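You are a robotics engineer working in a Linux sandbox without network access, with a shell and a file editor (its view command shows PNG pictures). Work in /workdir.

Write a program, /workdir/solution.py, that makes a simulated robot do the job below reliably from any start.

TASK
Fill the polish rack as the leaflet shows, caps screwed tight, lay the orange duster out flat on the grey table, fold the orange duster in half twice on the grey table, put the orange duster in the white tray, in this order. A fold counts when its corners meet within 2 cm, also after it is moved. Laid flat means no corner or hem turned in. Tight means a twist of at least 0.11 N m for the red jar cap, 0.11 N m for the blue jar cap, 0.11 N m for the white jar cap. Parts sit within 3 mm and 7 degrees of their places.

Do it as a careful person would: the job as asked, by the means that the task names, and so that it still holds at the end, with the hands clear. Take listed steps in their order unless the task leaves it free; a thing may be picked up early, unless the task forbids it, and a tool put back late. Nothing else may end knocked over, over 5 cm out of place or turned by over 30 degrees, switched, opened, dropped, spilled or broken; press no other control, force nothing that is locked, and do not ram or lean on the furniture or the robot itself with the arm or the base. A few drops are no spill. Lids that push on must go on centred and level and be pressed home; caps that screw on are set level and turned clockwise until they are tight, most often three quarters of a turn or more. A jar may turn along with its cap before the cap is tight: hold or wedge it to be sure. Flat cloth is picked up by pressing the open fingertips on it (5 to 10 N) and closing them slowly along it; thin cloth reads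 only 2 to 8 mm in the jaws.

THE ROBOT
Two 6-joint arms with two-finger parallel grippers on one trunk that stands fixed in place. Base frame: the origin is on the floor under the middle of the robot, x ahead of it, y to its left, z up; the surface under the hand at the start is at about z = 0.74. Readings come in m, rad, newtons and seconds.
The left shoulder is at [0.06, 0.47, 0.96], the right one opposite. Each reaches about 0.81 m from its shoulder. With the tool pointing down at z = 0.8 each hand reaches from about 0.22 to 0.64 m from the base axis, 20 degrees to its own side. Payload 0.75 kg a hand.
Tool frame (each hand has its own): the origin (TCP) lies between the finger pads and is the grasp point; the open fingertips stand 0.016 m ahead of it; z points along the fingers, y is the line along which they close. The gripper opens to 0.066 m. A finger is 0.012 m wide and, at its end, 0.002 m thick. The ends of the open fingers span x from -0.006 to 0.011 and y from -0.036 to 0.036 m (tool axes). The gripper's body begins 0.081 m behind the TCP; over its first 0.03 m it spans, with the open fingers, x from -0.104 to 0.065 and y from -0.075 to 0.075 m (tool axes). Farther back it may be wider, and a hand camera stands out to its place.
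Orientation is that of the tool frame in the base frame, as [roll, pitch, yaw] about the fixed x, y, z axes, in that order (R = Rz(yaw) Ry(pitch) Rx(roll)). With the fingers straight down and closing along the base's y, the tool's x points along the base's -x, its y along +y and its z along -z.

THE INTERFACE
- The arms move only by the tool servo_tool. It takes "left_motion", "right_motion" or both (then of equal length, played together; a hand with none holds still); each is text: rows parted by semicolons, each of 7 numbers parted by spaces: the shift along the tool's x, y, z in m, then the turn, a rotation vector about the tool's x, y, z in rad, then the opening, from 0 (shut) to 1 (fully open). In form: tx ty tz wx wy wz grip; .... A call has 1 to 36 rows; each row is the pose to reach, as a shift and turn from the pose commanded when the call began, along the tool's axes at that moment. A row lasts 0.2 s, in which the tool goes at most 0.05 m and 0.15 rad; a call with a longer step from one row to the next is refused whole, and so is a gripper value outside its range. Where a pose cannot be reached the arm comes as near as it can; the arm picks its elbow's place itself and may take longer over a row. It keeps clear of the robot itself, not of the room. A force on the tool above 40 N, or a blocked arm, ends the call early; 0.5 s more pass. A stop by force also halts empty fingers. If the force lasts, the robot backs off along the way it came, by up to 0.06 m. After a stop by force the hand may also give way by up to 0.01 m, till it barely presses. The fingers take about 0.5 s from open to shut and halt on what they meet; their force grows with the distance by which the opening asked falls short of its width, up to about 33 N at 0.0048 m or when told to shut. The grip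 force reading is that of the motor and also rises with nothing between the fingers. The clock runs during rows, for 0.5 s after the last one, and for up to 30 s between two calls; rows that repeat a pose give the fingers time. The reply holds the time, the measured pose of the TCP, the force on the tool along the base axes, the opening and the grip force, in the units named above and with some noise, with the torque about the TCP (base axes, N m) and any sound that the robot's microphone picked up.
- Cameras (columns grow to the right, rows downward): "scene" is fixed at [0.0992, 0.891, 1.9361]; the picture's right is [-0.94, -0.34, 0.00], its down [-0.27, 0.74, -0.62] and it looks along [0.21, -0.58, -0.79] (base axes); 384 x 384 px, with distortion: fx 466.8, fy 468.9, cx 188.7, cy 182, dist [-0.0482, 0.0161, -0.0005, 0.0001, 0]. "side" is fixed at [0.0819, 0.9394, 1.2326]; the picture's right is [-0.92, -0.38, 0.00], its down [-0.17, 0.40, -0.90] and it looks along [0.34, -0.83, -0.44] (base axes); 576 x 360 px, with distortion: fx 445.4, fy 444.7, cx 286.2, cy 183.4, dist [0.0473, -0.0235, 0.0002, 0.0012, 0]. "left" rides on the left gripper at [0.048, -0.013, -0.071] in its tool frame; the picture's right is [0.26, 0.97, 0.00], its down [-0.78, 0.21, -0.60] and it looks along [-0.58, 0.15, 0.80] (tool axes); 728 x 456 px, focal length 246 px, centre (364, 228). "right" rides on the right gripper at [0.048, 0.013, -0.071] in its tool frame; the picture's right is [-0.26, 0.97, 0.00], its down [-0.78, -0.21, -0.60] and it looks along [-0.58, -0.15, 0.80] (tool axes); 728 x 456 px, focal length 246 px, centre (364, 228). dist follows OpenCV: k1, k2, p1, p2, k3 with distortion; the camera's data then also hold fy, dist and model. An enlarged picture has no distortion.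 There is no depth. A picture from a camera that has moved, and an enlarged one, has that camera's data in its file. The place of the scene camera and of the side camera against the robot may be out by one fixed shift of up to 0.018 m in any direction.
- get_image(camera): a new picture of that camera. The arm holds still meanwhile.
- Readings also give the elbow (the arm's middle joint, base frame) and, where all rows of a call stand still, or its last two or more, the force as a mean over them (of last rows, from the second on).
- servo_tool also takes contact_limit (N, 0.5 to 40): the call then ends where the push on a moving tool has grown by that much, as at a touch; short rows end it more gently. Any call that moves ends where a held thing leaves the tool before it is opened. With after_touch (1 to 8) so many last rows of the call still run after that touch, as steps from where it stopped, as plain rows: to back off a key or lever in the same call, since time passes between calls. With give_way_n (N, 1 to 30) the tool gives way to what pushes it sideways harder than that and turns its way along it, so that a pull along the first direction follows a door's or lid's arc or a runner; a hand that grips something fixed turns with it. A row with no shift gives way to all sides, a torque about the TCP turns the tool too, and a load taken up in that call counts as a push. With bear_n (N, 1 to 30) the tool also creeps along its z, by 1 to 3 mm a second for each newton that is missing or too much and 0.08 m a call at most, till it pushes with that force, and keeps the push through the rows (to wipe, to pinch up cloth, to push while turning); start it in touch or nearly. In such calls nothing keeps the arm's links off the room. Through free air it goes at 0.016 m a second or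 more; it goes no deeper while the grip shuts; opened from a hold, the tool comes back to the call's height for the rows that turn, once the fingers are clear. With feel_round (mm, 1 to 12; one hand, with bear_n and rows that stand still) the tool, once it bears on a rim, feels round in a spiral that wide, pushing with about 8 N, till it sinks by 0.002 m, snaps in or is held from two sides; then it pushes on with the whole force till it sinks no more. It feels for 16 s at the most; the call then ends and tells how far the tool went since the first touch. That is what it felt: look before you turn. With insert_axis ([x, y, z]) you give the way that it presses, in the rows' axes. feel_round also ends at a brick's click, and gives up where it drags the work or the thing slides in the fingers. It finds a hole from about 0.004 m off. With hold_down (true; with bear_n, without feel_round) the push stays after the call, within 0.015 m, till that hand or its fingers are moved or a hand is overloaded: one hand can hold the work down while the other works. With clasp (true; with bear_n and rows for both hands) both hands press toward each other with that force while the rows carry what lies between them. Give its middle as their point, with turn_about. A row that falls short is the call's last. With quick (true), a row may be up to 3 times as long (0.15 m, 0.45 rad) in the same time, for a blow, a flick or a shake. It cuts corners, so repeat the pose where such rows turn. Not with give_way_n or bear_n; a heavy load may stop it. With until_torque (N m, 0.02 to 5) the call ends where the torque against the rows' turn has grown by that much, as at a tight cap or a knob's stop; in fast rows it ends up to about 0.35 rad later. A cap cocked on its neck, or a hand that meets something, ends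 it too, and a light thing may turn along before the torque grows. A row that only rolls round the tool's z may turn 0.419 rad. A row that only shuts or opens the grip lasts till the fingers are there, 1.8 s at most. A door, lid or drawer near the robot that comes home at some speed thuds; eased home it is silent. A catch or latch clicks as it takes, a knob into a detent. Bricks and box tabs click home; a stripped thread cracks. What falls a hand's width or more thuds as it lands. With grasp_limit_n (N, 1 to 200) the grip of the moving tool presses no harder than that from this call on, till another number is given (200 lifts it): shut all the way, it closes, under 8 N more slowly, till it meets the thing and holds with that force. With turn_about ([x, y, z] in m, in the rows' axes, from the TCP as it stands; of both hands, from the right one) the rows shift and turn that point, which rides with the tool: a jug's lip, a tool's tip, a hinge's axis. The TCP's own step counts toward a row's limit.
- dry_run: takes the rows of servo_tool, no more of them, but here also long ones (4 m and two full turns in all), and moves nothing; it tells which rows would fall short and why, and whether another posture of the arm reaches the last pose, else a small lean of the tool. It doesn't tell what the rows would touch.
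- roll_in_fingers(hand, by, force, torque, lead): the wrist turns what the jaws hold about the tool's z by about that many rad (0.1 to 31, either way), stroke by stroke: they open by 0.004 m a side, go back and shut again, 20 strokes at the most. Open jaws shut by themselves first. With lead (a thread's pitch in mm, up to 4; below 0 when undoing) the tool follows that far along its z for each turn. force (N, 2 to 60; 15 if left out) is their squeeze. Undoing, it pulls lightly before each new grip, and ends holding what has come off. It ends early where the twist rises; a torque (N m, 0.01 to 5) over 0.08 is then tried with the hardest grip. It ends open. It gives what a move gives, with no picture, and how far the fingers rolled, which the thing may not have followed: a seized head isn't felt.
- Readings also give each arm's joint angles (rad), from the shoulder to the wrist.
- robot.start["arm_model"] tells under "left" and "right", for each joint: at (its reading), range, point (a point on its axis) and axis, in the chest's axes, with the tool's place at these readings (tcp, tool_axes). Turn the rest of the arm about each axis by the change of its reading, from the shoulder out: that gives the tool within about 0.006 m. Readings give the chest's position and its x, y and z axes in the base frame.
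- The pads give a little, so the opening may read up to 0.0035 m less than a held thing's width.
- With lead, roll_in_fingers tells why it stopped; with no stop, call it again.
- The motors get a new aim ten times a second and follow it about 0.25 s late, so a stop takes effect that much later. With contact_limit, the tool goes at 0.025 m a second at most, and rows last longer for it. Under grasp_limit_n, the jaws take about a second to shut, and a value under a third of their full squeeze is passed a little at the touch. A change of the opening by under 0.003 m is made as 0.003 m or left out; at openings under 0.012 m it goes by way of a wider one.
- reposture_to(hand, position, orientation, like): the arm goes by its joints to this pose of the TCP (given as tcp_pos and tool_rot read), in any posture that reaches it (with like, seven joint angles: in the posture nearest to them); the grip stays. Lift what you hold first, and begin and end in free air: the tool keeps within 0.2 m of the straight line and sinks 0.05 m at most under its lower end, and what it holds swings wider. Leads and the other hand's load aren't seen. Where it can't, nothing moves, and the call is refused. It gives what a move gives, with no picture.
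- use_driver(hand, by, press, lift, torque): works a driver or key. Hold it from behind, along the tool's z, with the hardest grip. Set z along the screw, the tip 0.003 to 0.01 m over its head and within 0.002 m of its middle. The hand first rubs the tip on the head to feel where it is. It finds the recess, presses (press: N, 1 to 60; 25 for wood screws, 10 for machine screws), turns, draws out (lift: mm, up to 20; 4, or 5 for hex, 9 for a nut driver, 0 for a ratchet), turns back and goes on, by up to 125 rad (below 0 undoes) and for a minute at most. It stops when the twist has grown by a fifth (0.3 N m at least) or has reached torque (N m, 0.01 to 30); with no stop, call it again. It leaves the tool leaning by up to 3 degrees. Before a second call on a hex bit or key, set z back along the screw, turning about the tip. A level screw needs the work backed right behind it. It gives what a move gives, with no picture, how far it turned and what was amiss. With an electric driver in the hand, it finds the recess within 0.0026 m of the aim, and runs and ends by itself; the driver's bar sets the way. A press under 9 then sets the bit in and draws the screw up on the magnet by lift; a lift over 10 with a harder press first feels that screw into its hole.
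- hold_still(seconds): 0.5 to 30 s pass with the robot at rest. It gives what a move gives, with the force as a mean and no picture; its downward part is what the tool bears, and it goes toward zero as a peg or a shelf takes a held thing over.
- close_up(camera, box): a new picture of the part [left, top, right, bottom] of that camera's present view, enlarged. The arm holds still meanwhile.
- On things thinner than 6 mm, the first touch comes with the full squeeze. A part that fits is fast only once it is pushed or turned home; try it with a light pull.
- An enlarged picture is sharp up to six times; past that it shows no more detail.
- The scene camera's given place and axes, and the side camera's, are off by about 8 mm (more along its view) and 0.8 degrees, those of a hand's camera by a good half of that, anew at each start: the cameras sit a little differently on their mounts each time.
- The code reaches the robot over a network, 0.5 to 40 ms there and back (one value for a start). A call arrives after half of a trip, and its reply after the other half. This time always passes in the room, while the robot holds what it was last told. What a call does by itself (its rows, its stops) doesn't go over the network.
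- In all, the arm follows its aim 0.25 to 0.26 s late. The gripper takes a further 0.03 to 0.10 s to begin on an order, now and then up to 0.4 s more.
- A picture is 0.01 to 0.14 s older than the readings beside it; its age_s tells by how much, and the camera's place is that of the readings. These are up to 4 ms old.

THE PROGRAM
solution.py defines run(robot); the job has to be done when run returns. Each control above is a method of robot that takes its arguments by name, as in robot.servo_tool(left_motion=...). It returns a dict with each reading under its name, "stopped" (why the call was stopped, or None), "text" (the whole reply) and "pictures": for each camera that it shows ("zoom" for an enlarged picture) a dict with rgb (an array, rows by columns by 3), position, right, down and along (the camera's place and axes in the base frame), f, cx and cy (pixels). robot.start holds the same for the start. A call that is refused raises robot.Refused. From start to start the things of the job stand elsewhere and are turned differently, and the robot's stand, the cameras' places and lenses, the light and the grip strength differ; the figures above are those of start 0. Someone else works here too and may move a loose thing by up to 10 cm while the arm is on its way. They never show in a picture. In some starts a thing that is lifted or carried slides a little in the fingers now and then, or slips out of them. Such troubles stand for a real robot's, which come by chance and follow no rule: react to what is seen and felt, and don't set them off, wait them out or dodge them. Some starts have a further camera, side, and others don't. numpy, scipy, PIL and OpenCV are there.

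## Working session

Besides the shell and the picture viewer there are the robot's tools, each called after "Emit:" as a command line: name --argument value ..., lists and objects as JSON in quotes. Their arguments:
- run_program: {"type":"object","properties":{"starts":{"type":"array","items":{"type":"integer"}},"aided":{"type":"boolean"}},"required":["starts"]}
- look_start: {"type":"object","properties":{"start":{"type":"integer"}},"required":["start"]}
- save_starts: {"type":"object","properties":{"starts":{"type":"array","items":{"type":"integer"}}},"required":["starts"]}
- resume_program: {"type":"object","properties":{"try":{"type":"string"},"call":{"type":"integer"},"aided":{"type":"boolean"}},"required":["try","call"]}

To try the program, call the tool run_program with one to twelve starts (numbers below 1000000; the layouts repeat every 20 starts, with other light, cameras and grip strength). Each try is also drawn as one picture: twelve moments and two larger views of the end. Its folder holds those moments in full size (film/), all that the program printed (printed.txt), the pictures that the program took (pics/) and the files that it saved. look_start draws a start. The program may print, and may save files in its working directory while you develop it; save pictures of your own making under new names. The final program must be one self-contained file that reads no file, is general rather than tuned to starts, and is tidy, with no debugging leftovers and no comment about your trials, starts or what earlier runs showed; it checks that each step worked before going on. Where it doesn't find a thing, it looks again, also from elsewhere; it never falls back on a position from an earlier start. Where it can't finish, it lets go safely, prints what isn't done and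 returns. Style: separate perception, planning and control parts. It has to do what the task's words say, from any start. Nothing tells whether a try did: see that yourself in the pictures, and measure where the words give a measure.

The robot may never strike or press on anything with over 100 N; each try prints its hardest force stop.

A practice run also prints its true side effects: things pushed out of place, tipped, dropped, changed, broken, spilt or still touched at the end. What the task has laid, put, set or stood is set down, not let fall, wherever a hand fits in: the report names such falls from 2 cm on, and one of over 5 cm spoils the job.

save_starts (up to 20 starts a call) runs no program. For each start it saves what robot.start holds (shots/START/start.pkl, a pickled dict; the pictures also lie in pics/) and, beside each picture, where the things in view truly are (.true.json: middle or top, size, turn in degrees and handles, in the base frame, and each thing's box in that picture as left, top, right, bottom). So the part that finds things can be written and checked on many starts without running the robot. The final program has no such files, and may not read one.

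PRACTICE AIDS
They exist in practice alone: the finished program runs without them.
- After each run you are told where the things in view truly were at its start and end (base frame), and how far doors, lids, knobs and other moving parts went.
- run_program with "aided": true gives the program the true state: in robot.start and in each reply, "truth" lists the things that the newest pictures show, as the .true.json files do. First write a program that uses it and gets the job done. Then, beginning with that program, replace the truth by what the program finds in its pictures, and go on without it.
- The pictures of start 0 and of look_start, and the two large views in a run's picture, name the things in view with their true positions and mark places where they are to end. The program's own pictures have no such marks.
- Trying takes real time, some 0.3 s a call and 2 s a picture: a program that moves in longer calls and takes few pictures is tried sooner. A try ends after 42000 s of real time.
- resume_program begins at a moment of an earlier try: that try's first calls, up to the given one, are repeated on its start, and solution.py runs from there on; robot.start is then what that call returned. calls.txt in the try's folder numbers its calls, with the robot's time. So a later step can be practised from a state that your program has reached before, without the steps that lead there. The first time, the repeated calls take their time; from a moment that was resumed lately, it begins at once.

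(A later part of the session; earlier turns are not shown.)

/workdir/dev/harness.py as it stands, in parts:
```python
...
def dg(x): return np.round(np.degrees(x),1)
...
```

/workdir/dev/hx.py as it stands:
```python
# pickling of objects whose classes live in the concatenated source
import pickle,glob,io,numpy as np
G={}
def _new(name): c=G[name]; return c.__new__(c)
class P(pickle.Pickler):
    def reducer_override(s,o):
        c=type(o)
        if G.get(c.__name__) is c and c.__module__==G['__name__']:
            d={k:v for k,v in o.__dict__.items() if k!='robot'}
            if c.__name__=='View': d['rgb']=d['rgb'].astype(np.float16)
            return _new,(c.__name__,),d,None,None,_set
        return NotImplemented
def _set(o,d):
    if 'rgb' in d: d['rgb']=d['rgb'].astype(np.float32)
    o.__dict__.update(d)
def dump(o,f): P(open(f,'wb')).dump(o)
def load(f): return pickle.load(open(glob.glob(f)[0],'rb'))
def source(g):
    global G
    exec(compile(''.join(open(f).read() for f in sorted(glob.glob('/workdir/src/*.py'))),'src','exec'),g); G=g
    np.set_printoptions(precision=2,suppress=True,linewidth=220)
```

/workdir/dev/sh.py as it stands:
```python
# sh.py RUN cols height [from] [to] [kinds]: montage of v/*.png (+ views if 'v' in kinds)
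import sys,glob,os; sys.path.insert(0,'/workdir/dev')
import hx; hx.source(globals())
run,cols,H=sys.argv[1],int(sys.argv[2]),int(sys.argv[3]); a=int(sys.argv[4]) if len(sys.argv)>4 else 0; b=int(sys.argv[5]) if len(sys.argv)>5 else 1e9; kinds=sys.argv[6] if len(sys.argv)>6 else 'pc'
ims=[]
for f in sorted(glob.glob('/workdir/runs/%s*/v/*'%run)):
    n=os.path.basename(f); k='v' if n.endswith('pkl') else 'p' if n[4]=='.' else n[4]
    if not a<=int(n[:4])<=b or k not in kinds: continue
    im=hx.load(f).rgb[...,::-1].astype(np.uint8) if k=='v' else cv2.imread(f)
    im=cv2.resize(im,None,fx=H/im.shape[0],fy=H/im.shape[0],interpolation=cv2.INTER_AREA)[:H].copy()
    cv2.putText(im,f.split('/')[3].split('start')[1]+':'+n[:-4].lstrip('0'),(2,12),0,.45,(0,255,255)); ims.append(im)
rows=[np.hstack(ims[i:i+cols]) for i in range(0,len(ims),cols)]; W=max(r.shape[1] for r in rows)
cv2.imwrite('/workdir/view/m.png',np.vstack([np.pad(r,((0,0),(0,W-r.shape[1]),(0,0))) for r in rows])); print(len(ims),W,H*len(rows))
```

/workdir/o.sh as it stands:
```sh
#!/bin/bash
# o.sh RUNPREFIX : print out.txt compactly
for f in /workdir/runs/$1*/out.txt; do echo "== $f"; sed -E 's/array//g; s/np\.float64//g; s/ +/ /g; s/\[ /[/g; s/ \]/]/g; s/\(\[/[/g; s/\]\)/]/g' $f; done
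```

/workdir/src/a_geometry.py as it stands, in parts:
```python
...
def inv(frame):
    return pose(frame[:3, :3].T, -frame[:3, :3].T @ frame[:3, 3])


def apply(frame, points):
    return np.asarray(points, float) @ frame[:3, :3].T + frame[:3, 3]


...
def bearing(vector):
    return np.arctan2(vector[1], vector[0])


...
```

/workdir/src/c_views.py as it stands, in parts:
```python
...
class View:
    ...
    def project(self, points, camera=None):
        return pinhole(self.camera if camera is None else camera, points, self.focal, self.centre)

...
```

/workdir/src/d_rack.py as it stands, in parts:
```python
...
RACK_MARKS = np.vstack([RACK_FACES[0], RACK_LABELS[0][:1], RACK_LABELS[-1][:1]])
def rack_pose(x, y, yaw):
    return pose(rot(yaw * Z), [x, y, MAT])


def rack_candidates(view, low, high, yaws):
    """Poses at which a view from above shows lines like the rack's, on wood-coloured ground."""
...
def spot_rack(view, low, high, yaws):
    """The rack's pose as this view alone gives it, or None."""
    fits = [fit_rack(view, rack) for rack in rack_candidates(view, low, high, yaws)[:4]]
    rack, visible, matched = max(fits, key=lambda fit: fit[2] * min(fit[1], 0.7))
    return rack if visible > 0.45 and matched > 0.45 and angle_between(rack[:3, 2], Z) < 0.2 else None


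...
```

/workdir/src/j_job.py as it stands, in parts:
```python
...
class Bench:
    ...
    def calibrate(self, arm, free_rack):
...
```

Emit:
run_program --starts '[101,102,104,105,106,107,108,109,112,115,117,119]' --aided true

```text
start 101: the program ran to its end; ended at 171 s after 94 calls; force stops 0; side effects: none; picture: runs/031_start101/film.png
truly, at the start (base frame, m): coarse compound jar middle [0.435, 0.398, 0.773], turned -90.0 degrees; fine compound jar middle [0.435, 0.336, 0.773], turned -90.0 degrees; finish compound jar middle [0.373, 0.519, 0.769], turned 89.0 degrees; rough sanding block middle [0.4, 0.243, 0.774], turned -90.0 degrees; smooth sanding block middle [0.4, 0.289, 0.774], turned -90.0 degrees; red jar cap middle [0.365, 0.336, 0.753], turned 90.0 degrees; blue jar cap middle [0.452, 0.461, 0.753], turned -164.0 degrees; white jar cap middle [0.365, 0.398, 0.753], turned 90.0 degrees; orange duster middle [0.371, -0.273, 0.764], its own corners [[0.386, -0.255, 0.747], [0.439, -0.339, 0.75], [0.423, -0.242, 0.789], [0.288, -0.155, 0.782]], 31% lying open; grey table top [0.598, 0.045, 0.74], turned -90.0 degrees; linen tray top [0.649, -0.305, 0.744], turned -82.0 degrees; hard rubber board middle [0.46, 0.355, 0.743], turned -90.0 degrees; blue dish middle [0.398, -0.282, 0.755], turned -95.0 degrees; beech polish rack middle [0.53, 0.355, 0.759], turned -90.0 degrees; white tray middle [0.649, -0.305, 0.752], turned -82.0 degrees
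truly, at the end (base frame, m): coarse compound jar middle [0.435, 0.398, 0.773], turned -90.0 degrees; fine compound jar middle [0.435, 0.336, 0.773], turned -90.0 degrees; finish compound jar middle [0.373, 0.519, 0.769], turned 89.0 degrees; rough sanding block middle [0.4, 0.243, 0.774], turned -90.0 degrees; smooth sanding block middle [0.4, 0.289, 0.774], turned -90.0 degrees; red jar cap middle [0.365, 0.336, 0.753], turned 90.0 degrees; blue jar cap middle [0.452, 0.461, 0.753], turned -164.0 degrees; white jar cap middle [0.365, 0.398, 0.753], turned 90.0 degrees; orange duster middle [0.371, -0.273, 0.764], its own corners [[0.386, -0.255, 0.747], [0.439, -0.339, 0.75], [0.423, -0.242, 0.789], [0.288, -0.155, 0.782]], 31% lying open; grey table top [0.598, 0.045, 0.74], turned -90.0 degrees; linen tray top [0.649, -0.305, 0.744], turned -82.0 degrees; blue dish middle [0.398, -0.282, 0.755], turned -95.0 degrees; hard rubber board middle [0.46, 0.355, 0.743], turned -90.0 degrees

start 102: the program crashed; ended at 170 s after 91 calls; force stops 0; side effects: none; picture: runs/031_start102/film.png
truly, at the start (base frame, m): coarse compound jar middle [0.485, 0.348, 0.773], turned -90.0 degrees; fine compound jar middle [0.485, 0.286, 0.773], turned -90.0 degrees; finish compound jar middle [0.445, 0.443, 0.773], turned -45.0 degrees; rough sanding block middle [0.45, 0.193, 0.774], turned -90.0 degrees; smooth sanding block middle [0.45, 0.239, 0.774], turned -90.0 degrees; red jar cap middle [0.415, 0.286, 0.753], turned 90.0 degrees; blue jar cap middle [0.362, 0.444, 0.751], turned -52.0 degrees; white jar cap middle [0.415, 0.348, 0.753], turned 90.0 degrees; orange duster middle [0.409, -0.369, 0.764], its own corners [[0.42, -0.348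, 0.747], [0.49, -0.419, 0.75], [0.453, -0.327, 0.789], [0.303, -0.271, 0.782]], 31% lying open; grey table top [0.648, -0.005, 0.74], turned -90.0 degrees; linen tray top [0.695, -0.39, 0.744], turned -89.0 degrees; blue dish middle [0.437, -0.371, 0.755], turned -82.0 degrees; hard rubber board middle [0.51, 0.305, 0.743], turned -90.0 degrees; beech polish rack middle [0.58, 0.305, 0.759], turned -90.0 degrees
truly, at the end (base frame, m): coarse compound jar middle [0.485, 0.348, 0.773], turned -90.0 degrees; fine compound jar middle [0.485, 0.286, 0.773], turned -90.0 degrees; finish compound jar middle [0.445, 0.443, 0.773], turned -45.0 degrees; rough sanding block middle [0.45, 0.193, 0.774], turned -90.0 degrees; smooth sanding block middle [0.45, 0.239, 0.774], turned -90.0 degrees; red jar cap middle [0.415, 0.286, 0.753], turned 90.0 degrees; blue jar cap middle [0.362, 0.444, 0.751], turned -52.0 degrees; white jar cap middle [0.415, 0.348, 0.753], turned 90.0 degrees; orange duster middle [0.409, -0.369, 0.764], its own corners [[0.42, -0.348, 0.747], [0.49, -0.419, 0.75], [0.453, -0.327, 0.789], [0.303, -0.271, 0.782]], 31% lying open; grey table top [0.648, -0.005, 0.74], turned -90.0 degrees; linen tray top [0.695, -0.39, 0.744], turned -89.0 degrees; blue dish middle [0.437, -0.371, 0.755], turned -82.0 degrees; white tray middle [0.695, -0.39, 0.752], turned -89.0 degrees
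Traceback (most recent call last):
  File "solution.py", line 219, in call
    reply = getattr(self.robot, control)(**arguments)
Refused: motion must be text of numbers, spaces and semicolons

The above exception was the direct cause of the following exception:

Traceback (most recent call last):
  File "solution.py", line 803, in run
    o=body.arms[arm is L]; body.move({arm:vantage(arm,z),o:parking(o)},rest=1); S['table'].append(body.look(arm))
                           ~~~~~~~~~^^^^^^^^^^^^^^^^^^^^^^^^^^^^^^^^^^^^^^^^^^
  File "solution.py", line 279, in move
    return self.follow({arm: [frame] for arm, frame in goals.items()}, **options)
           ~~~~~~~~~~~^^^^^^^^^^^^^^^^^^^^^^^^^^^^^^^^^^^^^^^^^^^^^^^^^^^^^^^^^^^
  File "solution.py", line 276, in follow
    return self.play({arm: arm.route(frames, count) for arm, frames in paths.items()}, **options)
           ~~~~~~~~~^^^^^^^^^^^^^^^^^^^^^^^^^^^^^^^^^^^^^^^^^^^^^^^^^^^^^^^^^^^^^^^^^^^^^^^^^^^^^
  File "solution.py", line 736, in play
    before={arm:(arm.joints.copy(),arm.lag.copy(),D.n) for arm in routes}; r=_play(s,routes,*a,**k)
                                                                             ~~~~~^^^^^^^^^^^^^^^^^
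  File "solution.py", line 255, in play
    stopped = self.servo(rows, **options)["stopped"]
              ~~~~~~~~~~^^^^^^^^^^^^^^^^^
  File "solution.py", line 238, in servo
    reply = self.call("servo_tool", **motions, **options)
  File "solution.py", line 727, in call
    D.n+=1; r=_call(s,control,**kw); D.clock=r.get('clock',D.clock)
              ~~~~~^^^^^^^^^^^^^^^^
  File "solution.py", line 221, in call
    raise Setback(f"{control} was refused: {refusal}") from refusal
<run_path>.Setback: servo_tool was refused: motion must be text of numbers, spaces and semicolons

start 104: the program ran to its end; ended at 168 s after 94 calls; force stops 0; side effects: none; picture: runs/031_start104/film.png
truly, at the start (base frame, m): coarse compound jar middle [0.435, 0.298, 0.773], turned -90.0 degrees; fine compound jar middle [0.435, 0.236, 0.773], turned -90.0 degrees; finish compound jar middle [0.307, 0.325, 0.77], turned 62.0 degrees; rough sanding block middle [0.4, 0.143, 0.774], turned -90.0 degrees; smooth sanding block middle [0.4, 0.189, 0.774], turned -90.0 degrees; red jar cap middle [0.365, 0.236, 0.753], turned 90.0 degrees; blue jar cap middle [0.444, 0.403, 0.753], turned -163.0 degrees; white jar cap middle [0.365, 0.298, 0.753], turned 90.0 degrees; orange duster middle [0.369, -0.39, 0.764], its own corners [[0.382, -0.372, 0.747], [0.442, -0.451, 0.75], [0.418, -0.355, 0.789], [0.276, -0.28, 0.782]], 32% lying open; grey table top [0.598, -0.055, 0.74], turned -90.0 degrees; linen tray top [0.653, -0.408, 0.744], turned -96.0 degrees; blue dish middle [0.397, -0.397, 0.755], turned -90.0 degrees; hard rubber board middle [0.46, 0.255, 0.743], turned -90.0 degrees; beech polish rack middle [0.53, 0.255, 0.759], turned -90.0 degrees
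truly, at the end (base frame, m): coarse compound jar middle [0.435, 0.298, 0.773], turned -90.0 degrees; fine compound jar middle [0.435, 0.236, 0.773], turned -90.0 degrees; finish compound jar middle [0.307, 0.325, 0.77], turned 62.0 degrees; rough sanding block middle [0.4, 0.143, 0.774], turned -90.0 degrees; smooth sanding block middle [0.4, 0.189, 0.774], turned -90.0 degrees; red jar cap middle [0.365, 0.236, 0.753], turned 90.0 degrees; blue jar cap middle [0.444, 0.403, 0.753], turned -163.0 degrees; white jar cap middle [0.365, 0.298, 0.753], turned 90.0 degrees; orange duster middle [0.369, -0.39, 0.764], its own corners [[0.382, -0.372, 0.747], [0.442, -0.451, 0.75], [0.418, -0.355, 0.789], [0.276, -0.28, 0.782]], 32% lying open; grey table top [0.598, -0.055, 0.74], turned -90.0 degrees; linen tray top [0.653, -0.408, 0.744], turned -96.0 degrees; blue dish middle [0.397, -0.397, 0.755], turned -90.0 degrees; hard rubber board middle [0.46, 0.255, 0.743], turned -90.0 degrees; beech polish rack middle [0.53, 0.255, 0.759], turned -90.0 degrees

start 105: the program ran to its end; ended at 162 s after 96 calls; force stops 0; side effects: none; picture: runs/031_start105/film.png
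truly, at the start (base frame, m): coarse compound jar middle [0.438, 0.432, 0.773], turned 67.0 degrees; fine compound jar middle [0.435, 0.336, 0.773], turned -90.0 degrees; finish compound jar middle [0.441, 0.516, 0.77], turned -77.0 degrees; rough sanding block middle [0.4, 0.243, 0.774], turned -90.0 degrees; smooth sanding block middle [0.4, 0.289, 0.774], turned -90.0 degrees; red jar cap middle [0.365, 0.336, 0.753], turned 90.0 degrees; blue jar cap middle [0.338, 0.488, 0.753], turned 113.0 degrees; white jar cap middle [0.365, 0.398, 0.753], turned 90.0 degrees; orange duster middle [0.354, -0.295, 0.764], its own corners [[0.369, -0.277, 0.747], [0.425, -0.359, 0.75], [0.406, -0.262, 0.789], [0.267, -0.18, 0.782]], 32% lying open; grey table top [0.598, 0.045, 0.74], turned -90.0 degrees; linen tray top [0.649, -0.317, 0.744], turned -75.0 degrees; hard rubber board middle [0.46, 0.355, 0.743], turned -90.0 degrees; beech polish rack middle [0.53, 0.355, 0.759], turned -90.0 degrees; blue dish middle [0.382, -0.303, 0.755], turned -93.0 degrees
truly, at the end (base frame, m): coarse compound jar middle [0.438, 0.432, 0.773], turned 67.0 degrees; fine compound jar middle [0.435, 0.336, 0.773], turned -90.0 degrees; finish compound jar middle [0.441, 0.516, 0.77], turned -77.0 degrees; rough sanding block middle [0.4, 0.243, 0.774], turned -90.0 degrees; smooth sanding block middle [0.4, 0.289, 0.774], turned -90.0 degrees; red jar cap middle [0.365, 0.336, 0.753], turned 90.0 degrees; blue jar cap middle [0.338, 0.488, 0.753], turned 113.0 degrees; white jar cap middle [0.365, 0.398, 0.753], turned 90.0 degrees; orange duster middle [0.354, -0.295, 0.764], its own corners [[0.369, -0.277, 0.747], [0.425, -0.359, 0.75], [0.406, -0.262, 0.789], [0.267, -0.18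, 0.782]], 32% lying open; grey table top [0.598, 0.045, 0.74], turned -90.0 degrees; linen tray top [0.649, -0.317, 0.744], turned -75.0 degrees; hard rubber board middle [0.46, 0.355, 0.743], turned -90.0 degrees; blue dish middle [0.382, -0.303, 0.755], turned -93.0 degrees; beech polish rack middle [0.53, 0.355, 0.759], turned -90.0 degrees

start 106: the program ran to its end; ended at 163 s after 93 calls; force stops 0; side effects: none; picture: runs/031_start106/film.png
truly, at the start (base frame, m): coarse compound jar middle [0.472, 0.376, 0.773], turned 147.0 degrees; fine compound jar middle [0.485, 0.286, 0.773], turned -90.0 degrees; finish compound jar middle [0.472, 0.439, 0.773], turned 147.0 degrees; rough sanding block middle [0.45, 0.193, 0.774], turned -90.0 degrees; smooth sanding block middle [0.45, 0.239, 0.774], turned -90.0 degrees; red jar cap middle [0.415, 0.286, 0.753], turned 90.0 degrees; blue jar cap middle [0.367, 0.413, 0.752], turned 105.0 degrees; white jar cap middle [0.415, 0.348, 0.753], turned 90.0 degrees; orange duster middle [0.406, -0.215, 0.764], its own corners [[0.421, -0.197, 0.747], [0.477, -0.278, 0.75], [0.457, -0.182, 0.789], [0.319, -0.1, 0.782]], 32% lying open; grey table top [0.648, -0.005, 0.74], turned -90.0 degrees; linen tray top [0.699, -0.365, 0.744], turned -104.0 degrees; blue dish middle [0.434, -0.222, 0.755], turned -92.0 degrees; hard rubber board middle [0.51, 0.305, 0.743], turned -90.0 degrees; beech polish rack middle [0.58, 0.305, 0.759], turned -90.0 degrees
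truly, at the end (base frame, m): coarse compound jar middle [0.472, 0.376, 0.773], turned 147.0 degrees; fine compound jar middle [0.485, 0.286, 0.773], turned -90.0 degrees; finish compound jar middle [0.472, 0.439, 0.773], turned 147.0 degrees; rough sanding block middle [0.45, 0.193, 0.774], turned -90.0 degrees; smooth sanding block middle [0.45, 0.239, 0.774], turned -90.0 degrees; red jar cap middle [0.415, 0.286, 0.753], turned 90.0 degrees; blue jar cap middle [0.367, 0.413, 0.752], turned 105.0 degrees; white jar cap middle [0.415, 0.348, 0.753], turned 90.0 degrees; orange duster middle [0.406, -0.215, 0.764], its own corners [[0.421, -0.197, 0.747], [0.477, -0.278, 0.75], [0.457, -0.182, 0.789], [0.319, -0.1, 0.782]], 32% lying open; grey table top [0.648, -0.005, 0.74], turned -90.0 degrees; linen tray top [0.699, -0.365, 0.744], turned -104.0 degrees; hard rubber board middle [0.51, 0.305, 0.743], turned -90.0 degrees; beech polish rack middle [0.58, 0.305, 0.759], turned -90.0 degrees

start 107: the program crashed; ended at 79 s after 44 calls; force stops 0; side effects: none; picture: runs/031_start107/film.png
truly, at the start (base frame, m): coarse compound jar middle [0.485, 0.348, 0.773], turned -90.0 degrees; fine compound jar middle [0.485, 0.286, 0.773], turned -90.0 degrees; finish compound jar middle [0.492, 0.459, 0.771], turned 99.0 degrees; rough sanding block middle [0.45, 0.193, 0.774], turned -90.0 degrees; smooth sanding block middle [0.45, 0.239, 0.774], turned -90.0 degrees; red jar cap middle [0.415, 0.286, 0.753], turned 90.0 degrees; blue jar cap middle [0.406, 0.444, 0.753], turned -120.0 degrees; white jar cap middle [0.43, 0.389, 0.753], turned -86.0 degrees; orange duster middle [0.408, -0.352, 0.764], its own corners [[0.422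, -0.334, 0.747], [0.479, -0.415, 0.75], [0.459, -0.319, 0.789], [0.319, -0.239, 0.782]], 32% lying open; grey table top [0.648, -0.005, 0.74], turned -90.0 degrees; linen tray top [0.708, -0.382, 0.744], turned -71.0 degrees; hard rubber board middle [0.51, 0.305, 0.743], turned -90.0 degrees; beech polish rack middle [0.58, 0.305, 0.759], turned -90.0 degrees; blue dish middle [0.435, -0.36, 0.755], turned -92.0 degrees
truly, at the end (base frame, m): coarse compound jar middle [0.485, 0.348, 0.773], turned -90.0 degrees; fine compound jar middle [0.485, 0.286, 0.773], turned -90.0 degrees; finish compound jar middle [0.492, 0.459, 0.771], turned 99.0 degrees; rough sanding block middle [0.45, 0.193, 0.774], turned -90.0 degrees; smooth sanding block middle [0.45, 0.239, 0.774], turned -90.0 degrees; red jar cap middle [0.415, 0.286, 0.753], turned 90.0 degrees; blue jar cap middle [0.406, 0.444, 0.753], turned -120.0 degrees; white jar cap middle [0.43, 0.389, 0.753], turned -86.0 degrees; orange duster middle [0.408, -0.352, 0.764], its own corners [[0.422, -0.334, 0.747], [0.479, -0.415, 0.75], [0.459, -0.319, 0.789], [0.319, -0.239, 0.782]], 32% lying open; grey table top [0.648, -0.005, 0.74], turned -90.0 degrees; linen tray top [0.708, -0.382, 0.744], turned -71.0 degrees; hard rubber board middle [0.51, 0.305, 0.743], turned -90.0 degrees; beech polish rack middle [0.58, 0.305, 0.759], turned -90.0 degrees
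Traceback (most recent call last):
  File "solution.py", line 219, in call
    reply = getattr(self.robot, control)(**arguments)
Refused: motion must be text of numbers, spaces and semicolons

The above exception was the direct cause of the following exception:

Traceback (most recent call last):
  File "solution.py", line 788, in run
    b.prepare(); checkpoint('ready',b); S['rack']=b.rack; S['truth0']=dict(D.truth)
    ~~~~~~~~~^^
  File "solution.py", line 714, in prepare
    self.calibrate(right, False)
    ~~~~~~~~~~~~~~^^^^^^^^^^^^^^
  File "solution.py", line 767, in g
    try: r=f(*a,**k)
           ~^^^^^^^^
  File "solution.py", line 699, in calibrate
    self.body.move({arm: frame}, rest=1)
    ~~~~~~~~~~~~~~^^^^^^^^^^^^^^^^^^^^^^
  File "solution.py", line 279, in move
    return self.follow({arm: [frame] for arm, frame in goals.items()}, **options)
           ~~~~~~~~~~~^^^^^^^^^^^^^^^^^^^^^^^^^^^^^^^^^^^^^^^^^^^^^^^^^^^^^^^^^^^
  File "solution.py", line 276, in follow
    return self.play({arm: arm.route(frames, count) for arm, frames in paths.items()}, **options)
           ~~~~~~~~~^^^^^^^^^^^^^^^^^^^^^^^^^^^^^^^^^^^^^^^^^^^^^^^^^^^^^^^^^^^^^^^^^^^^^^^^^^^^^
  File "solution.py", line 736, in play
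    before={arm:(arm.joints.copy(),arm.lag.copy(),D.n) for arm in routes}; r=_play(s,routes,*a,**k)
                                                                             ~~~~~^^^^^^^^^^^^^^^^^
  File "solution.py", line 255, in play
    stopped = self.servo(rows, **options)["stopped"]
              ~~~~~~~~~~^^^^^^^^^^^^^^^^^
  File "solution.py", line 238, in servo
    reply = self.call("servo_tool", **motions, **options)
  File "solution.py", line 727, in call
    D.n+=1; r=_call(s,control,**kw); D.clock=r.get('clock',D.clock)
              ~~~~~^^^^^^^^^^^^^^^^
  File "solution.py", line 221, in call
    raise Setback(f"{control} was refused: {refusal}") from refusal
<run_path>.Setback: servo_tool was refused: motion must be text of numbers, spaces and semicolons

start 108: the program ran to its end; ended at 171 s after 94 calls; force stops 0; side effects: none; picture: runs/031_start108/film.png
truly, at the start (base frame, m): coarse compound jar middle [0.435, 0.398, 0.773], turned -90.0 degrees; fine compound jar middle [0.435, 0.336, 0.773], turned -90.0 degrees; finish compound jar middle [0.447, 0.494, 0.773], turned -64.0 degrees; rough sanding block middle [0.4, 0.243, 0.774], turned -90.0 degrees; smooth sanding block middle [0.4, 0.289, 0.774], turned -90.0 degrees; red jar cap middle [0.365, 0.336, 0.753], turned 90.0 degrees; blue jar cap middle [0.319, 0.5, 0.751], turned 70.0 degrees; white jar cap middle [0.379, 0.425, 0.753], turned 113.0 degrees; orange duster middle [0.38, -0.173, 0.764], its own corners [[0.394, -0.155, 0.747], [0.452, -0.235, 0.75], [0.43, -0.139, 0.789], [0.29, -0.061, 0.782]], 32% lying open; grey table top [0.598, 0.045, 0.74], turned -90.0 degrees; linen tray top [0.65, -0.311, 0.744], turned -96.0 degrees; blue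 dish middle [0.408, -0.18, 0.755], turned -91.0 degrees; hard rubber board middle [0.46, 0.355, 0.743], turned -90.0 degrees; beech polish rack middle [0.53, 0.355, 0.759], turned -90.0 degrees; white tray middle [0.65, -0.311, 0.752], turned -96.0 degrees
truly, at the end (base frame, m): coarse compound jar middle [0.435, 0.398, 0.773], turned -90.0 degrees; fine compound jar middle [0.435, 0.336, 0.773], turned -90.0 degrees; finish compound jar middle [0.447, 0.494, 0.773], turned -64.0 degrees; rough sanding block middle [0.4, 0.243, 0.774], turned -90.0 degrees; smooth sanding block middle [0.4, 0.289, 0.774], turned -90.0 degrees; red jar cap middle [0.365, 0.336, 0.753], turned 90.0 degrees; blue jar cap middle [0.319, 0.5, 0.751], turned 70.0 degrees; white jar cap middle [0.379, 0.425, 0.753], turned 113.0 degrees; orange duster middle [0.38, -0.173, 0.764], its own corners [[0.394, -0.155, 0.747], [0.452, -0.235, 0.75], [0.43, -0.139, 0.789], [0.29, -0.061, 0.782]], 32% lying open; grey table top [0.598, 0.045, 0.74], turned -90.0 degrees; linen tray top [0.65, -0.311, 0.744], turned -96.0 degrees; hard rubber board middle [0.46, 0.355, 0.743], turned -90.0 degrees; beech polish rack middle [0.53, 0.355, 0.759], turned -90.0 degrees; blue dish middle [0.408, -0.18, 0.755], turned -91.0 degrees

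start 109: the program ran to its end; ended at 167 s after 93 calls; force stops 0; side effects: none; picture: runs/031_start109/film.png
truly, at the start (base frame, m): coarse compound jar middle [0.485, 0.348, 0.773], turned -90.0 degrees; fine compound jar middle [0.485, 0.286, 0.773], turned -90.0 degrees; finish compound jar middle [0.485, 0.41, 0.773], turned -90.0 degrees; rough sanding block middle [0.45, 0.193, 0.774], turned -90.0 degrees; smooth sanding block middle [0.361, 0.422, 0.768], turned 2.0 degrees; red jar cap middle [0.415, 0.286, 0.753], turned 90.0 degrees; blue jar cap middle [0.424, 0.406, 0.753], turned -122.0 degrees; white jar cap middle [0.415, 0.348, 0.753], turned 90.0 degrees; orange duster middle [0.411, -0.347, 0.764], its own corners [[0.425, -0.328, 0.747], [0.483, -0.409, 0.75], [0.461, -0.313, 0.789], [0.321, -0.235, 0.782]], 32% lying open; grey table top [0.648, -0.005, 0.74], turned -90.0 degrees; linen tray top [0.708, -0.369, 0.744], turned -101.0 degrees; blue dish middle [0.439, -0.354, 0.755], turned -91.0 degrees; hard rubber board middle [0.51, 0.305, 0.743], turned -90.0 degrees; beech polish rack middle [0.58, 0.305, 0.759], turned -90.0 degrees
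truly, at the end (base frame, m): coarse compound jar middle [0.485, 0.348, 0.773], turned -90.0 degrees; fine compound jar middle [0.485, 0.286, 0.773], turned -90.0 degrees; finish compound jar middle [0.485, 0.41, 0.773], turned -90.0 degrees; rough sanding block middle [0.45, 0.193, 0.774], turned -90.0 degrees; smooth sanding block middle [0.361, 0.422, 0.768], turned 2.0 degrees; red jar cap middle [0.415, 0.286, 0.753], turned 90.0 degrees; blue jar cap middle [0.424, 0.406, 0.753], turned -122.0 degrees; white jar cap middle [0.415, 0.348, 0.753], turned 90.0 degrees; orange duster middle [0.411, -0.347, 0.764], its own corners [[0.425, -0.328, 0.747], [0.483, -0.409, 0.75], [0.461, -0.313, 0.789], [0.321, -0.235, 0.782]], 32% lying open; grey table top [0.648, -0.005, 0.74], turned -90.0 degrees; linen tray top [0.708, -0.369, 0.744], turned -101.0 degrees; hard rubber board middle [0.51, 0.305, 0.743], turned -90.0 degrees; beech polish rack middle [0.58, 0.305, 0.759], turned -90.0 degrees; blue dish middle [0.439, -0.354, 0.755], turned -91.0 degrees

start 112: the program crashed; ended at 64 s after 35 calls; force stops 0; side effects: none; picture: runs/031_start112/film.png
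truly, at the start (base frame, m): coarse compound jar middle [0.435, 0.298, 0.773], turned -90.0 degrees; fine compound jar middle [0.435, 0.236, 0.773], turned -90.0 degrees; finish compound jar middle [0.308, 0.334, 0.77], turned 165.0 degrees; rough sanding block middle [0.4, 0.143, 0.774], turned -90.0 degrees; smooth sanding block middle [0.317, 0.408, 0.768], turned -57.0 degrees; red jar cap middle [0.365, 0.236, 0.753], turned 90.0 degrees; blue jar cap middle [0.379, 0.411, 0.751], turned -79.0 degrees; white jar cap middle [0.365, 0.298, 0.753], turned 90.0 degrees; orange duster middle [0.384, -0.404, 0.764], its own corners [[0.398, -0.385, 0.747], [0.457, -0.465, 0.75], [0.434, -0.369, 0.789], [0.293, -0.292, 0.782]], 31% lying open; grey table top [0.598, -0.055, 0.74], turned -90.0 degrees; linen tray top [0.658, -0.418, 0.744], turned -97.0 degrees; hard rubber board middle [0.46, 0.255, 0.743], turned -90.0 degrees; beech polish rack middle [0.53, 0.255, 0.759], turned -90.0 degrees; blue dish middle [0.412, -0.41, 0.755], turned -91.0 degrees
truly, at the end (base frame, m): coarse compound jar middle [0.435, 0.298, 0.773], turned -90.0 degrees; fine compound jar middle [0.435, 0.236, 0.773], turned -90.0 degrees; finish compound jar middle [0.308, 0.334, 0.77], turned 165.0 degrees; rough sanding block middle [0.4, 0.143, 0.774], turned -90.0 degrees; smooth sanding block middle [0.317, 0.408, 0.768], turned -57.0 degrees; red jar cap middle [0.365, 0.236, 0.753], turned 90.0 degrees; blue jar cap middle [0.379, 0.411, 0.751], turned -79.0 degrees; white jar cap middle [0.365, 0.298, 0.753], turned 90.0 degrees; orange duster middle [0.384, -0.404, 0.764], its own corners [[0.398, -0.385, 0.747], [0.457, -0.465, 0.75], [0.434, -0.369, 0.789], [0.293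, -0.292, 0.782]], 31% lying open; grey table top [0.598, -0.055, 0.74], turned -90.0 degrees; linen tray top [0.658, -0.418, 0.744], turned -97.0 degrees; hard rubber board middle [0.46, 0.255, 0.743], turned -90.0 degrees
Traceback (most recent call last):
  File "solution.py", line 788, in run
    b.prepare(); checkpoint('ready',b); S['rack']=b.rack; S['truth0']=dict(D.truth)
    ~~~~~~~~~^^
  File "solution.py", line 714, in prepare
    self.calibrate(right, False)
    ~~~~~~~~~~~~~~^^^^^^^^^^^^^^
  File "solution.py", line 767, in g
    try: r=f(*a,**k)
           ~^^^^^^^^
  File "solution.py", line 699, in calibrate
    self.body.move({arm: frame}, rest=1)
    ~~~~~~~~~~~~~~^^^^^^^^^^^^^^^^^^^^^^
  File "solution.py", line 279, in move
    return self.follow({arm: [frame] for arm, frame in goals.items()}, **options)
           ~~~~~~~~~~~^^^^^^^^^^^^^^^^^^^^^^^^^^^^^^^^^^^^^^^^^^^^^^^^^^^^^^^^^^^
  File "solution.py", line 270, in follow
    raise Setback(f"the {arm.side} hand cannot reach {np.round(frames[-1][:3, 3], 3)}")
<run_path>.Setback: the right hand cannot reach [0.4 0.1 0.9]

start 115: the program crashed; ended at 71 s after 41 calls; force stops 0; side effects: none; picture: runs/031_start115/film.png
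truly, at the start (base frame, m): coarse compound jar middle [0.435, 0.298, 0.773], turned -90.0 degrees; fine compound jar middle [0.435, 0.236, 0.773], turned -90.0 degrees; finish compound jar middle [0.362, 0.421, 0.77], turned -20.0 degrees; rough sanding block middle [0.4, 0.143, 0.774], turned -90.0 degrees; smooth sanding block middle [0.4, 0.189, 0.774], turned -90.0 degrees; red jar cap middle [0.365, 0.236, 0.753], turned 90.0 degrees; blue jar cap middle [0.317, 0.35, 0.751], turned -76.0 degrees; white jar cap middle [0.365, 0.298, 0.753], turned 90.0 degrees; orange duster middle [0.369, -0.401, 0.764], its own corners [[0.383, -0.384, 0.747], [0.437, -0.467, 0.75], [0.42, -0.37, 0.789], [0.285, -0.284, 0.782]], 31% lying open; grey table top [0.598, -0.055, 0.74], turned -90.0 degrees; linen tray top [0.653, -0.422, 0.744], turned -98.0 degrees; blue dish middle [0.396, -0.41, 0.755], turned -94.0 degrees; white tray middle [0.653, -0.422, 0.752], turned -98.0 degrees; hard rubber board middle [0.46, 0.255, 0.743], turned -90.0 degrees
truly, at the end (base frame, m): coarse compound jar middle [0.435, 0.298, 0.773], turned -90.0 degrees; fine compound jar middle [0.435, 0.236, 0.773], turned -90.0 degrees; finish compound jar middle [0.362, 0.421, 0.77], turned -20.0 degrees; rough sanding block middle [0.4, 0.143, 0.774], turned -90.0 degrees; smooth sanding block middle [0.4, 0.189, 0.774], turned -90.0 degrees; red jar cap middle [0.365, 0.236, 0.753], turned 90.0 degrees; blue jar cap middle [0.317, 0.35, 0.751], turned -76.0 degrees; white jar cap middle [0.365, 0.298, 0.753], turned 90.0 degrees; orange duster middle [0.369, -0.401, 0.764], its own corners [[0.383, -0.384, 0.747], [0.437, -0.467, 0.75], [0.42, -0.37, 0.789], [0.285, -0.284, 0.782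]], 31% lying open; grey table top [0.598, -0.055, 0.74], turned -90.0 degrees; linen tray top [0.653, -0.422, 0.744], turned -98.0 degrees; blue dish middle [0.396, -0.41, 0.755], turned -94.0 degrees
Traceback (most recent call last):
  File "solution.py", line 788, in run
    b.prepare(); checkpoint('ready',b); S['rack']=b.rack; S['truth0']=dict(D.truth)
    ~~~~~~~~~^^
  File "solution.py", line 714, in prepare
    self.calibrate(right, False)
    ~~~~~~~~~~~~~~^^^^^^^^^^^^^^
  File "solution.py", line 767, in g
    try: r=f(*a,**k)
           ~^^^^^^^^
  File "solution.py", line 699, in calibrate
    self.body.move({arm: frame}, rest=1)
    ~~~~~~~~~~~~~~^^^^^^^^^^^^^^^^^^^^^^
  File "solution.py", line 279, in move
    return self.follow({arm: [frame] for arm, frame in goals.items()}, **options)
           ~~~~~~~~~~~^^^^^^^^^^^^^^^^^^^^^^^^^^^^^^^^^^^^^^^^^^^^^^^^^^^^^^^^^^^
  File "solution.py", line 270, in follow
    raise Setback(f"the {arm.side} hand cannot reach {np.round(frames[-1][:3, 3], 3)}")
<run_path>.Setback: the right hand cannot reach [0.5 0.1 0.9]

start 117: the program ran to its end; ended at 165 s after 94 calls; force stops 0; side effects: none; picture: runs/031_start117/film.png
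truly, at the start (base frame, m): coarse compound jar middle [0.435, 0.298, 0.773], turned -90.0 degrees; fine compound jar middle [0.435, 0.236, 0.773], turned -90.0 degrees; finish compound jar middle [0.43, 0.389, 0.773], turned 95.0 degrees; rough sanding block middle [0.4, 0.143, 0.774], turned -90.0 degrees; smooth sanding block middle [0.4, 0.189, 0.774], turned -90.0 degrees; red jar cap middle [0.365, 0.236, 0.753], turned 90.0 degrees; blue jar cap middle [0.315, 0.415, 0.747], turned 138.0 degrees; white jar cap middle [0.351, 0.34, 0.753], turned -15.0 degrees; orange duster middle [0.357, -0.366, 0.764], its own corners [[0.37, -0.347, 0.747], [0.433, -0.423, 0.75], [0.405, -0.328, 0.789], [0.259, -0.26, 0.782]], 31% lying open; grey table top [0.598, -0.055, 0.74], turned -90.0 degrees; linen tray top [0.638, -0.409, 0.744], turned -90.0 degrees; hard rubber board middle [0.46, 0.255, 0.743], turned -90.0 degrees; beech polish rack middle [0.53, 0.255, 0.759], turned -90.0 degrees; blue dish middle [0.385, -0.371, 0.755], turned -87.0 degrees; white tray middle [0.638, -0.409, 0.752], turned -90.0 degrees
truly, at the end (base frame, m): coarse compound jar middle [0.435, 0.298, 0.773], turned -90.0 degrees; fine compound jar middle [0.435, 0.236, 0.773], turned -90.0 degrees; finish compound jar middle [0.43, 0.389, 0.773], turned 95.0 degrees; rough sanding block middle [0.4, 0.143, 0.774], turned -90.0 degrees; smooth sanding block middle [0.4, 0.189, 0.774], turned -90.0 degrees; red jar cap middle [0.365, 0.236, 0.753], turned 90.0 degrees; blue jar cap middle [0.315, 0.415, 0.747], turned 138.0 degrees; white jar cap middle [0.351, 0.34, 0.753], turned -15.0 degrees; orange duster middle [0.357, -0.366, 0.764], its own corners [[0.37, -0.347, 0.747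], [0.433, -0.423, 0.75], [0.405, -0.328, 0.789], [0.259, -0.26, 0.782]], 31% lying open; grey table top [0.598, -0.055, 0.74], turned -90.0 degrees; linen tray top [0.638, -0.409, 0.744], turned -90.0 degrees; hard rubber board middle [0.46, 0.255, 0.743], turned -90.0 degrees; beech polish rack middle [0.53, 0.255, 0.759], turned -90.0 degrees; blue dish middle [0.385, -0.371, 0.755], turned -87.0 degrees

start 119: the program crashed; ended at 71 s after 43 calls; force stops 0; side effects: none; picture: runs/031_start119/film.png
truly, at the start (base frame, m): coarse compound jar middle [0.435, 0.498, 0.773], turned -90.0 degrees; fine compound jar middle [0.435, 0.436, 0.773], turned -90.0 degrees; finish compound jar middle [0.426, 0.572, 0.773], turned 14.0 degrees; rough sanding block middle [0.4, 0.343, 0.774], turned -90.0 degrees; smooth sanding block middle [0.4, 0.389, 0.774], turned -90.0 degrees; red jar cap middle [0.365, 0.436, 0.753], turned 90.0 degrees; blue jar cap middle [0.345, 0.542, 0.753], turned -3.0 degrees; white jar cap middle [0.365, 0.498, 0.753], turned 90.0 degrees; orange duster middle [0.364, -0.126, 0.764], its own corners [[0.377, -0.107, 0.747], [0.439, -0.184, 0.75], [0.413, -0.089, 0.789], [0.269, -0.018, 0.782]], 32% lying open; grey table top [0.598, 0.145, 0.74], turned -90.0 degrees; linen tray top [0.625, -0.195, 0.744], turned -90.0 degrees; blue dish middle [0.392, -0.131, 0.755], turned -88.0 degrees; white tray middle [0.625, -0.195, 0.752], turned -90.0 degrees; hard rubber board middle [0.46, 0.455, 0.743], turned -90.0 degrees; beech polish rack middle [0.53, 0.455, 0.759], turned -90.0 degrees
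truly, at the end (base frame, m): coarse compound jar middle [0.435, 0.498, 0.773], turned -90.0 degrees; fine compound jar middle [0.435, 0.436, 0.773], turned -90.0 degrees; finish compound jar middle [0.426, 0.572, 0.773], turned 14.0 degrees; rough sanding block middle [0.4, 0.343, 0.774], turned -90.0 degrees; smooth sanding block middle [0.4, 0.389, 0.774], turned -90.0 degrees; red jar cap middle [0.365, 0.436, 0.753], turned 90.0 degrees; blue jar cap middle [0.345, 0.542, 0.753], turned -3.0 degrees; white jar cap middle [0.365, 0.498, 0.753], turned 90.0 degrees; orange duster middle [0.364, -0.126, 0.764], its own corners [[0.377, -0.107, 0.747], [0.439, -0.184, 0.75], [0.413, -0.089, 0.789], [0.269, -0.018, 0.782]], 32% lying open; grey table top [0.598, 0.145, 0.74], turned -90.0 degrees; linen tray top [0.625, -0.195, 0.744], turned -90.0 degrees; hard rubber board middle [0.46, 0.455, 0.743], turned -90.0 degrees; blue dish middle [0.392, -0.131, 0.755], turned -88.0 degrees; beech polish rack middle [0.53, 0.455, 0.759], turned -90.0 degrees
Traceback (most recent call last):
  File "solution.py", line 788, in run
    b.prepare(); checkpoint('ready',b); S['rack']=b.rack; S['truth0']=dict(D.truth)
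    ~~~~~~~~~^^
  File "solution.py", line 714, in prepare
    self.calibrate(right, False)
    ~~~~~~~~~~~~~~^^^^^^^^^^^^^^
  File "solution.py", line 767, in g
    try: r=f(*a,**k)
           ~^^^^^^^^
  File "solution.py", line 699, in calibrate
    self.body.move({arm: frame}, rest=1)
    ~~~~~~~~~~~~~~^^^^^^^^^^^^^^^^^^^^^^
  File "solution.py", line 279, in move
    return self.follow({arm: [frame] for arm, frame in goals.items()}, **options)
           ~~~~~~~~~~~^^^^^^^^^^^^^^^^^^^^^^^^^^^^^^^^^^^^^^^^^^^^^^^^^^^^^^^^^^^
  File "solution.py", line 270, in follow
    raise Setback(f"the {arm.side} hand cannot reach {np.round(frames[-1][:3, 3], 3)}")
<run_path>.Setback: the right hand cannot reach [0.5 0.  1.1]
```

```bash
cd /workdir && ./o.sh 031 | grep -v checkpoint | cut -c1-200
```

```text
== /workdir/runs/031_start101/out.txt
[24 41s/52] calibrate ('left', np.True_)
[45 80s/89] calibrate ('right', np.False_)
[94 171s/157] moved []
[94 171s/157] rack err [-7.2 11.1]
== /workdir/runs/031_start102/out.txt
[24 42s/50] calibrate ('left', np.True_)
[45 85s/89] calibrate ('right', np.True_)
== /workdir/runs/031_start104/out.txt
[24 39s/49] calibrate ('left', np.True_)
[45 79s/87] calibrate ('right', np.True_)
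[94 168s/154] moved []
[94 168s/154] rack err [-3.3 -6.7]
== /workdir/runs/031_start105/out.txt
[27 43s/61] calibrate ('left', np.True_)
[48 80s/96] calibrate ('right', np.True_)
[96 162s/159] moved []
[96 162s/159] rack err [10.7 9.5]
== /workdir/runs/031_start106/out.txt
[24 42s/53] calibrate ('left', np.True_)
[45 81s/88] calibrate ('right', np.True_)
[93 163s/151] moved []
[93 163s/151] rack err [6.6 13.2]
== /workdir/runs/031_start107/out.txt
[24 42s/50] calibrate ('left', np.True_)
[44 78s/86] calibrate Setback servo_tool was refused: motion must be text of numbers, spaces and semicolons
== /workdir/runs/031_start108/out.txt
[24 40s/49] calibrate ('left', np.True_)
[45 77s/88] calibrate ('right', np.True_)
[94 171s/160] moved []
[94 171s/160] rack err [7.9 4.6]
== /workdir/runs/031_start109/out.txt
[24 42s/52] calibrate ('left', np.True_)
[45 84s/90] calibrate ('right', np.True_)
[93 167s/154] moved []
[93 167s/154] rack err [2.9 5.9]
== /workdir/runs/031_start112/out.txt
[24 42s/54] calibrate ('left', np.True_)
[35 64s/75] calibrate Setback the right hand cannot reach [0.4 0.1 0.9]
== /workdir/runs/031_start115/out.txt
[24 39s/48] calibrate ('left', np.True_)
[41 71s/80] calibrate Setback the right hand cannot reach [0.5 0.1 0.9]
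== /workdir/runs/031_start117/out.txt
[24 37s/51] calibrate ('left', np.True_)
[45 77s/87] calibrate ('right', np.True_)
[94 165s/154] moved []
[94 165s/154] rack err [-3.2 -1.5]
== /workdir/runs/031_start119/out.txt
[24 38s/50] calibrate ('left', np.True_)
[43 71s/83] calibrate Setback the right hand cannot reach [0.5 0. 1.1]
```

```bash
cd /workdir && cat > dev/t5.py <<'E'
import sys,glob,pickle,copy; sys.path.insert(0,'/workdir/dev')
import hx; hx.source(globals())
mm=lambda x:np.round(np.asarray(x)*1000,1); dg=lambda x:np.round(np.degrees(x),1)
b0=hx.load('/workdir/runs/031_start104/ck_ready.pkl')[0]
def fresh(k,v):
    a=copy.deepcopy(b0.body.arms[k]); a.errors=np.zeros(15); a.mount=inv(v.tool)@v.camera@inv(v.aim); return a
for s in sys.argv[1:]:
    V={int(f[-8:-4]):hx.load(f) for f in sorted(glob.glob('/workdir/runs/031_start%s/v/*.pkl'%s))[:22]}
    ns=sorted(V); L=fresh(0,V[3]); v=V[3]
    rack=rack_candidates(v,(0.3,.05),(.7,.65),np.radians(np.arange(0,360,5)))[0]
    rack=spot_rack(V[4],rack[:2,3]-.03,rack[:2,3]+.03,bearing(rack[:3,0])+np.radians([-4,0,4,176,180,184])); rack=rack_pose(*rack[:2,3],bearing(rack[:3,0]))
    for arm,idx,free in ((L,ns[2:12],True),(fresh(1,V[27]),ns[12:22],False)):
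        S=[]
        for n in idx:
            v=V[n]; r=spot_rack(v,rack[:2,3]-.06,rack[:2,3]+.06,bearing(rack[:3,0])+np.radians([-6,-3,0,3,6]))
            if r is not None:
                S.append((v,v.project(apply(r,RACK_MARKS)))); rack,mis=calibrate(arm,S,rack,free)
            if not free or n==idx[-1]: print(s,n,r is not None and mm(r[:3,3]-rack[:3,3]),dg(arm.errors[:6]),mm(arm.errors[6:12]),dg(arm.errors[12:]),np.round(mis[-1],2),np.round(np.sort(mis)[-2:],2),dg(v.joints).astype(int))
E
python dev/t5.py 101 112 107 | sed -E 's/ +/ /g'
```

```text
101 24 [ 0. 0.1 -0.8] [-0. 1. -0.9 -3.5 4. -3.5] [ 0. -0. 0.9 -3.1 -0.5 2.5] [0.1 0. 0.1] 0.18 [0.57 0.8 ] [ 42 31 78 -22 71 117]
101 27 [ -3.8 -41.6 10.9] [ 0.7 0.4 0.2 -0.9 0.1 3.8] [-12.3 45.8 -2.8 -3. 2.3 1.7] [0.1 0.1 0.1] 0.06 [0.06] [ 54 17 61 -6 83 -38]
101 29 False [ 0.7 0.4 0.2 -0.9 0.1 3.8] [-12.3 45.8 -2.8 -3. 2.3 1.7] [0.1 0.1 0.1] 0.06 [0.06] [56 38 58 17 46 -2]
101 31 [-24.2 9.7 -16.1] [-4.1 -0.8 -1.3 1.1 2.9 -1.3] [-23.6 61.1 -15.5 -14.6 10.1 0.4] [ 0.5 -0. -0. ] 0.11 [0.11 0.24] [ 48 40 55 26 43 -93]
101 33 [-4.7 27. 2. ] [-1.3 -1.2 -1.6 1. 2. 0.9] [ -4.3 50.6 -20.2 -4.2 14. -4.3] [0.3 1.8 0. ] 1.74 [0.54 1.74] [ 28 5 81 40 84 -97]
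101 35 [-10.3 -10.8 -8.5] [-0.9 -0.4 -1.2 0.9 0.4 1.1] [-3.4 32.4 1.7 -6.4 18.5 15.1] [-0.1 1.5 0. ] 0.46 [0.88 1.71] [ 21 27 49 41 92 -21]
101 37 [-1.5 31. 9.9] [ 0.7 -0.3 2.3 1.4 -0.7 2.5] [21.2 28.3 28.9 -2.7 9.6 7.7] [0.2 0.9 0.1] 2.13 [1.65 2.13] [ 40 -20 111 20 56 2]
101 39 [ 7.3 27.4 13.9] [ 0.8 -0.5 1.9 2.9 -0.6 3.1] [ 21. 8.9 8.2 -10.4 -11.2 -1. ] [-1.2 1.1 0.1] 0.17 [1.74 1.79] [64 4 92 17 40 72]
101 41 [-5.6 12.3 3.4] [ 0.5 -1.1 0.5 3.6 0.7 2.6] [25.1 0.2 -9.8 0.6 -1.3 1.1] [-0.2 0.1 0.1] 0.26 [2.78 5.33] [ 80 24 75 -29 39 54]
101 43 [ 0.8 2.9 -0.3] [ 0.3 -0.8 0.4 3.6 0.6 2.5] [21.2 -1.9 -5.5 1.4 -2.4 3.3] [-0.3 -0. 0.1] 0.13 [2.96 5.53] [ 82 49 39 -46 85 78]
101 45 [-2.5 -1.1 0.4] [ 0.3 -0.8 0.5 3.5 0.6 2.5] [21.1 -2. -3.9 2.6 -2. 3.7] [-0.3 -0.1 0.1] 0.17 [3.01 5.67] [ 88 34 37 -49 105 -47]
112 24 [ 0.7 0.1 -0.7] [-0. 0. 0.2 5.8 -0.1 1.6] [-0. -0. 3.1 -7.1 2.8 8. ] [ 0.6 0.6 -0. ] 0.38 [0.81 1.27] [ -2 10 112 23 49 -114]
112 27 [ 9. -38.7 12.7] [ 0.9 0.6 0.3 0.1 -1.6 2.3] [-10.5 22.7 -7.9 -0.6 3.4 4.6] [ 0.1 -0. 0.1] 0.07 [0.07] [ 51 12 79 -5 68 -15]
112 29 False [ 0.9 0.6 0.3 0.1 -1.6 2.3] [-10.5 22.7 -7.9 -0.6 3.4 4.6] [ 0.1 -0. 0.1] 0.07 [0.07] [52 42 55 17 47 0]
112 31 False [ 0.9 0.6 0.3 0.1 -1.6 2.3] [-10.5 22.7 -7.9 -0.6 3.4 4.6] [ 0.1 -0. 0.1] 0.07 [0.07] [56 45 57 20 39 68]
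112 33 [-10.3 60. -1.5] [ 0.6 1. 0.7 1. -1.6 2. ] [-29.4 -8.1 -10.4 -40.2 -5.1 2.1] [ 0.5 -0.1 0. ] 0.03 [0.03 0.21] [ 71 42 64 -41 49 104]
112 35 [-4.9 14.4 -2.7] [-2.1 0.4 0.3 0.8 -2.5 -0.7] [-25.9 3.7 -81.4 -47.3 12.8 -59.7] [0.3 0.5 0. ] 0.33 [0.26 0.33] [ 70 4 101 -20 31 47]
107 24 [ 0.8 -1. -0.6] [-0. -0. -0.3 1.6 1.5 -1. ] [ -0. 0. -2.3 -11.4 2.3 0.6] [-0.3 -0.1 0. ] 0.29 [0.3 0.44] [ -6 16 104 26 53 -109]
107 27 [ 4.1 -3.7 26. ] [-0. 0.7 0.4 0.3 -0.2 -2.6] [ 9. -4.5 -7. 1.5 -1.6 3.9] [-0. -0. -0.1] 0.08 [0.08] [ 49 23 60 8 80 -22]
107 29 [ 14.1 -1.8 -14. ] [-0. -0.1 0. -0.1 1.4 -2.1] [-1.3 -6.9 -6.1 -5.7 -7.2 4.7] [ 0.2 0.1 -0.1] 0.06 [0.06 0.23] [ 46 40 54 26 45 -84]
107 31 [ -4.6 -14.2 12.5] [-0.5 -1.5 0.5 -0.3 1.5 -2.6] [ -8.7 0.6 -30.3 -8.5 -12.3 -1.8] [-0.3 0.2 -0.1] 0.59 [0.22 0.59] [ 21 4 82 45 101 -102]
107 33 [-6. 1.4 -9.1] [-0.2 -0.1 -0.6 -0.5 1.6 -2.2] [ -7.9 -4.8 -10.1 -3.7 -7.4 6.2] [ 0.1 0. -0.1] 0.08 [0.3 0.84] [ 50 -9 96 -12 49 -83]
107 35 [-7.7 -3.9 4.7] [-0.3 -0.4 -0.4 -0.7 2.1 -2.2] [ -7.1 2. -10.3 -0.3 -5.6 2.9] [ 0.5 -0.2 -0.1] 0.18 [0.3 0.85] [ 66 -12 107 -32 52 1]
107 37 [-5.1 -3.3 2. ] [-0.1 -0.3 -0.3 -0.6 1.9 -2.1] [-4.3 -1.5 -8.8 -1.6 -4.8 4.9] [ 0.5 -0.1 -0.1] 0.22 [0.28 0.9 ] [56 8 96 -2 32 80]
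107 39 [-1.4 -0.9 0.4] [-0.1 -0.4 -0.3 -0.6 1.8 -2.2] [-4.8 -2.2 -8.6 -2.4 -5.1 5.1] [ 0.5 -0. -0.1] 0.19 [0.3 0.9] [ 58 49 50 -11 34 25]
107 41 [-0.7 0. -0.1] [-0.1 -0.3 -0.2 -0.6 1.8 -2.1] [-4.5 -2.7 -5.8 -2.2 -5. 5.4] [ 0.5 -0. -0.1] 0.18 [0.34 0.93] [ 69 53 32 -25 76 78]
107 43 [ 1.4 1.2 -1.4] [-0.1 -0.2 -0.1 -0.6 1.8 -2.1] [-5.1 -2.4 -4.7 -2.1 -5.2 5.4] [ 0.5 -0. -0.1] 0.23 [0.37 0.94] [40 46 29 31 76 85]
```

```bash
cd /workdir && python dev/sh.py 031_start112 5 230 26 36 v && cp view/m.png view/a.png && python dev/sh.py 031_start101 5 230 26 36 v && python -c "
import cv2,numpy as np
cv2.imwrite('/workdir/view/m.png',np.vstack([cv2.imread('/workdir/view/a.png'),cv2.imread('/workdir/view/m.png')]))"
```

```text
5 1835 230
5 1835 230
```

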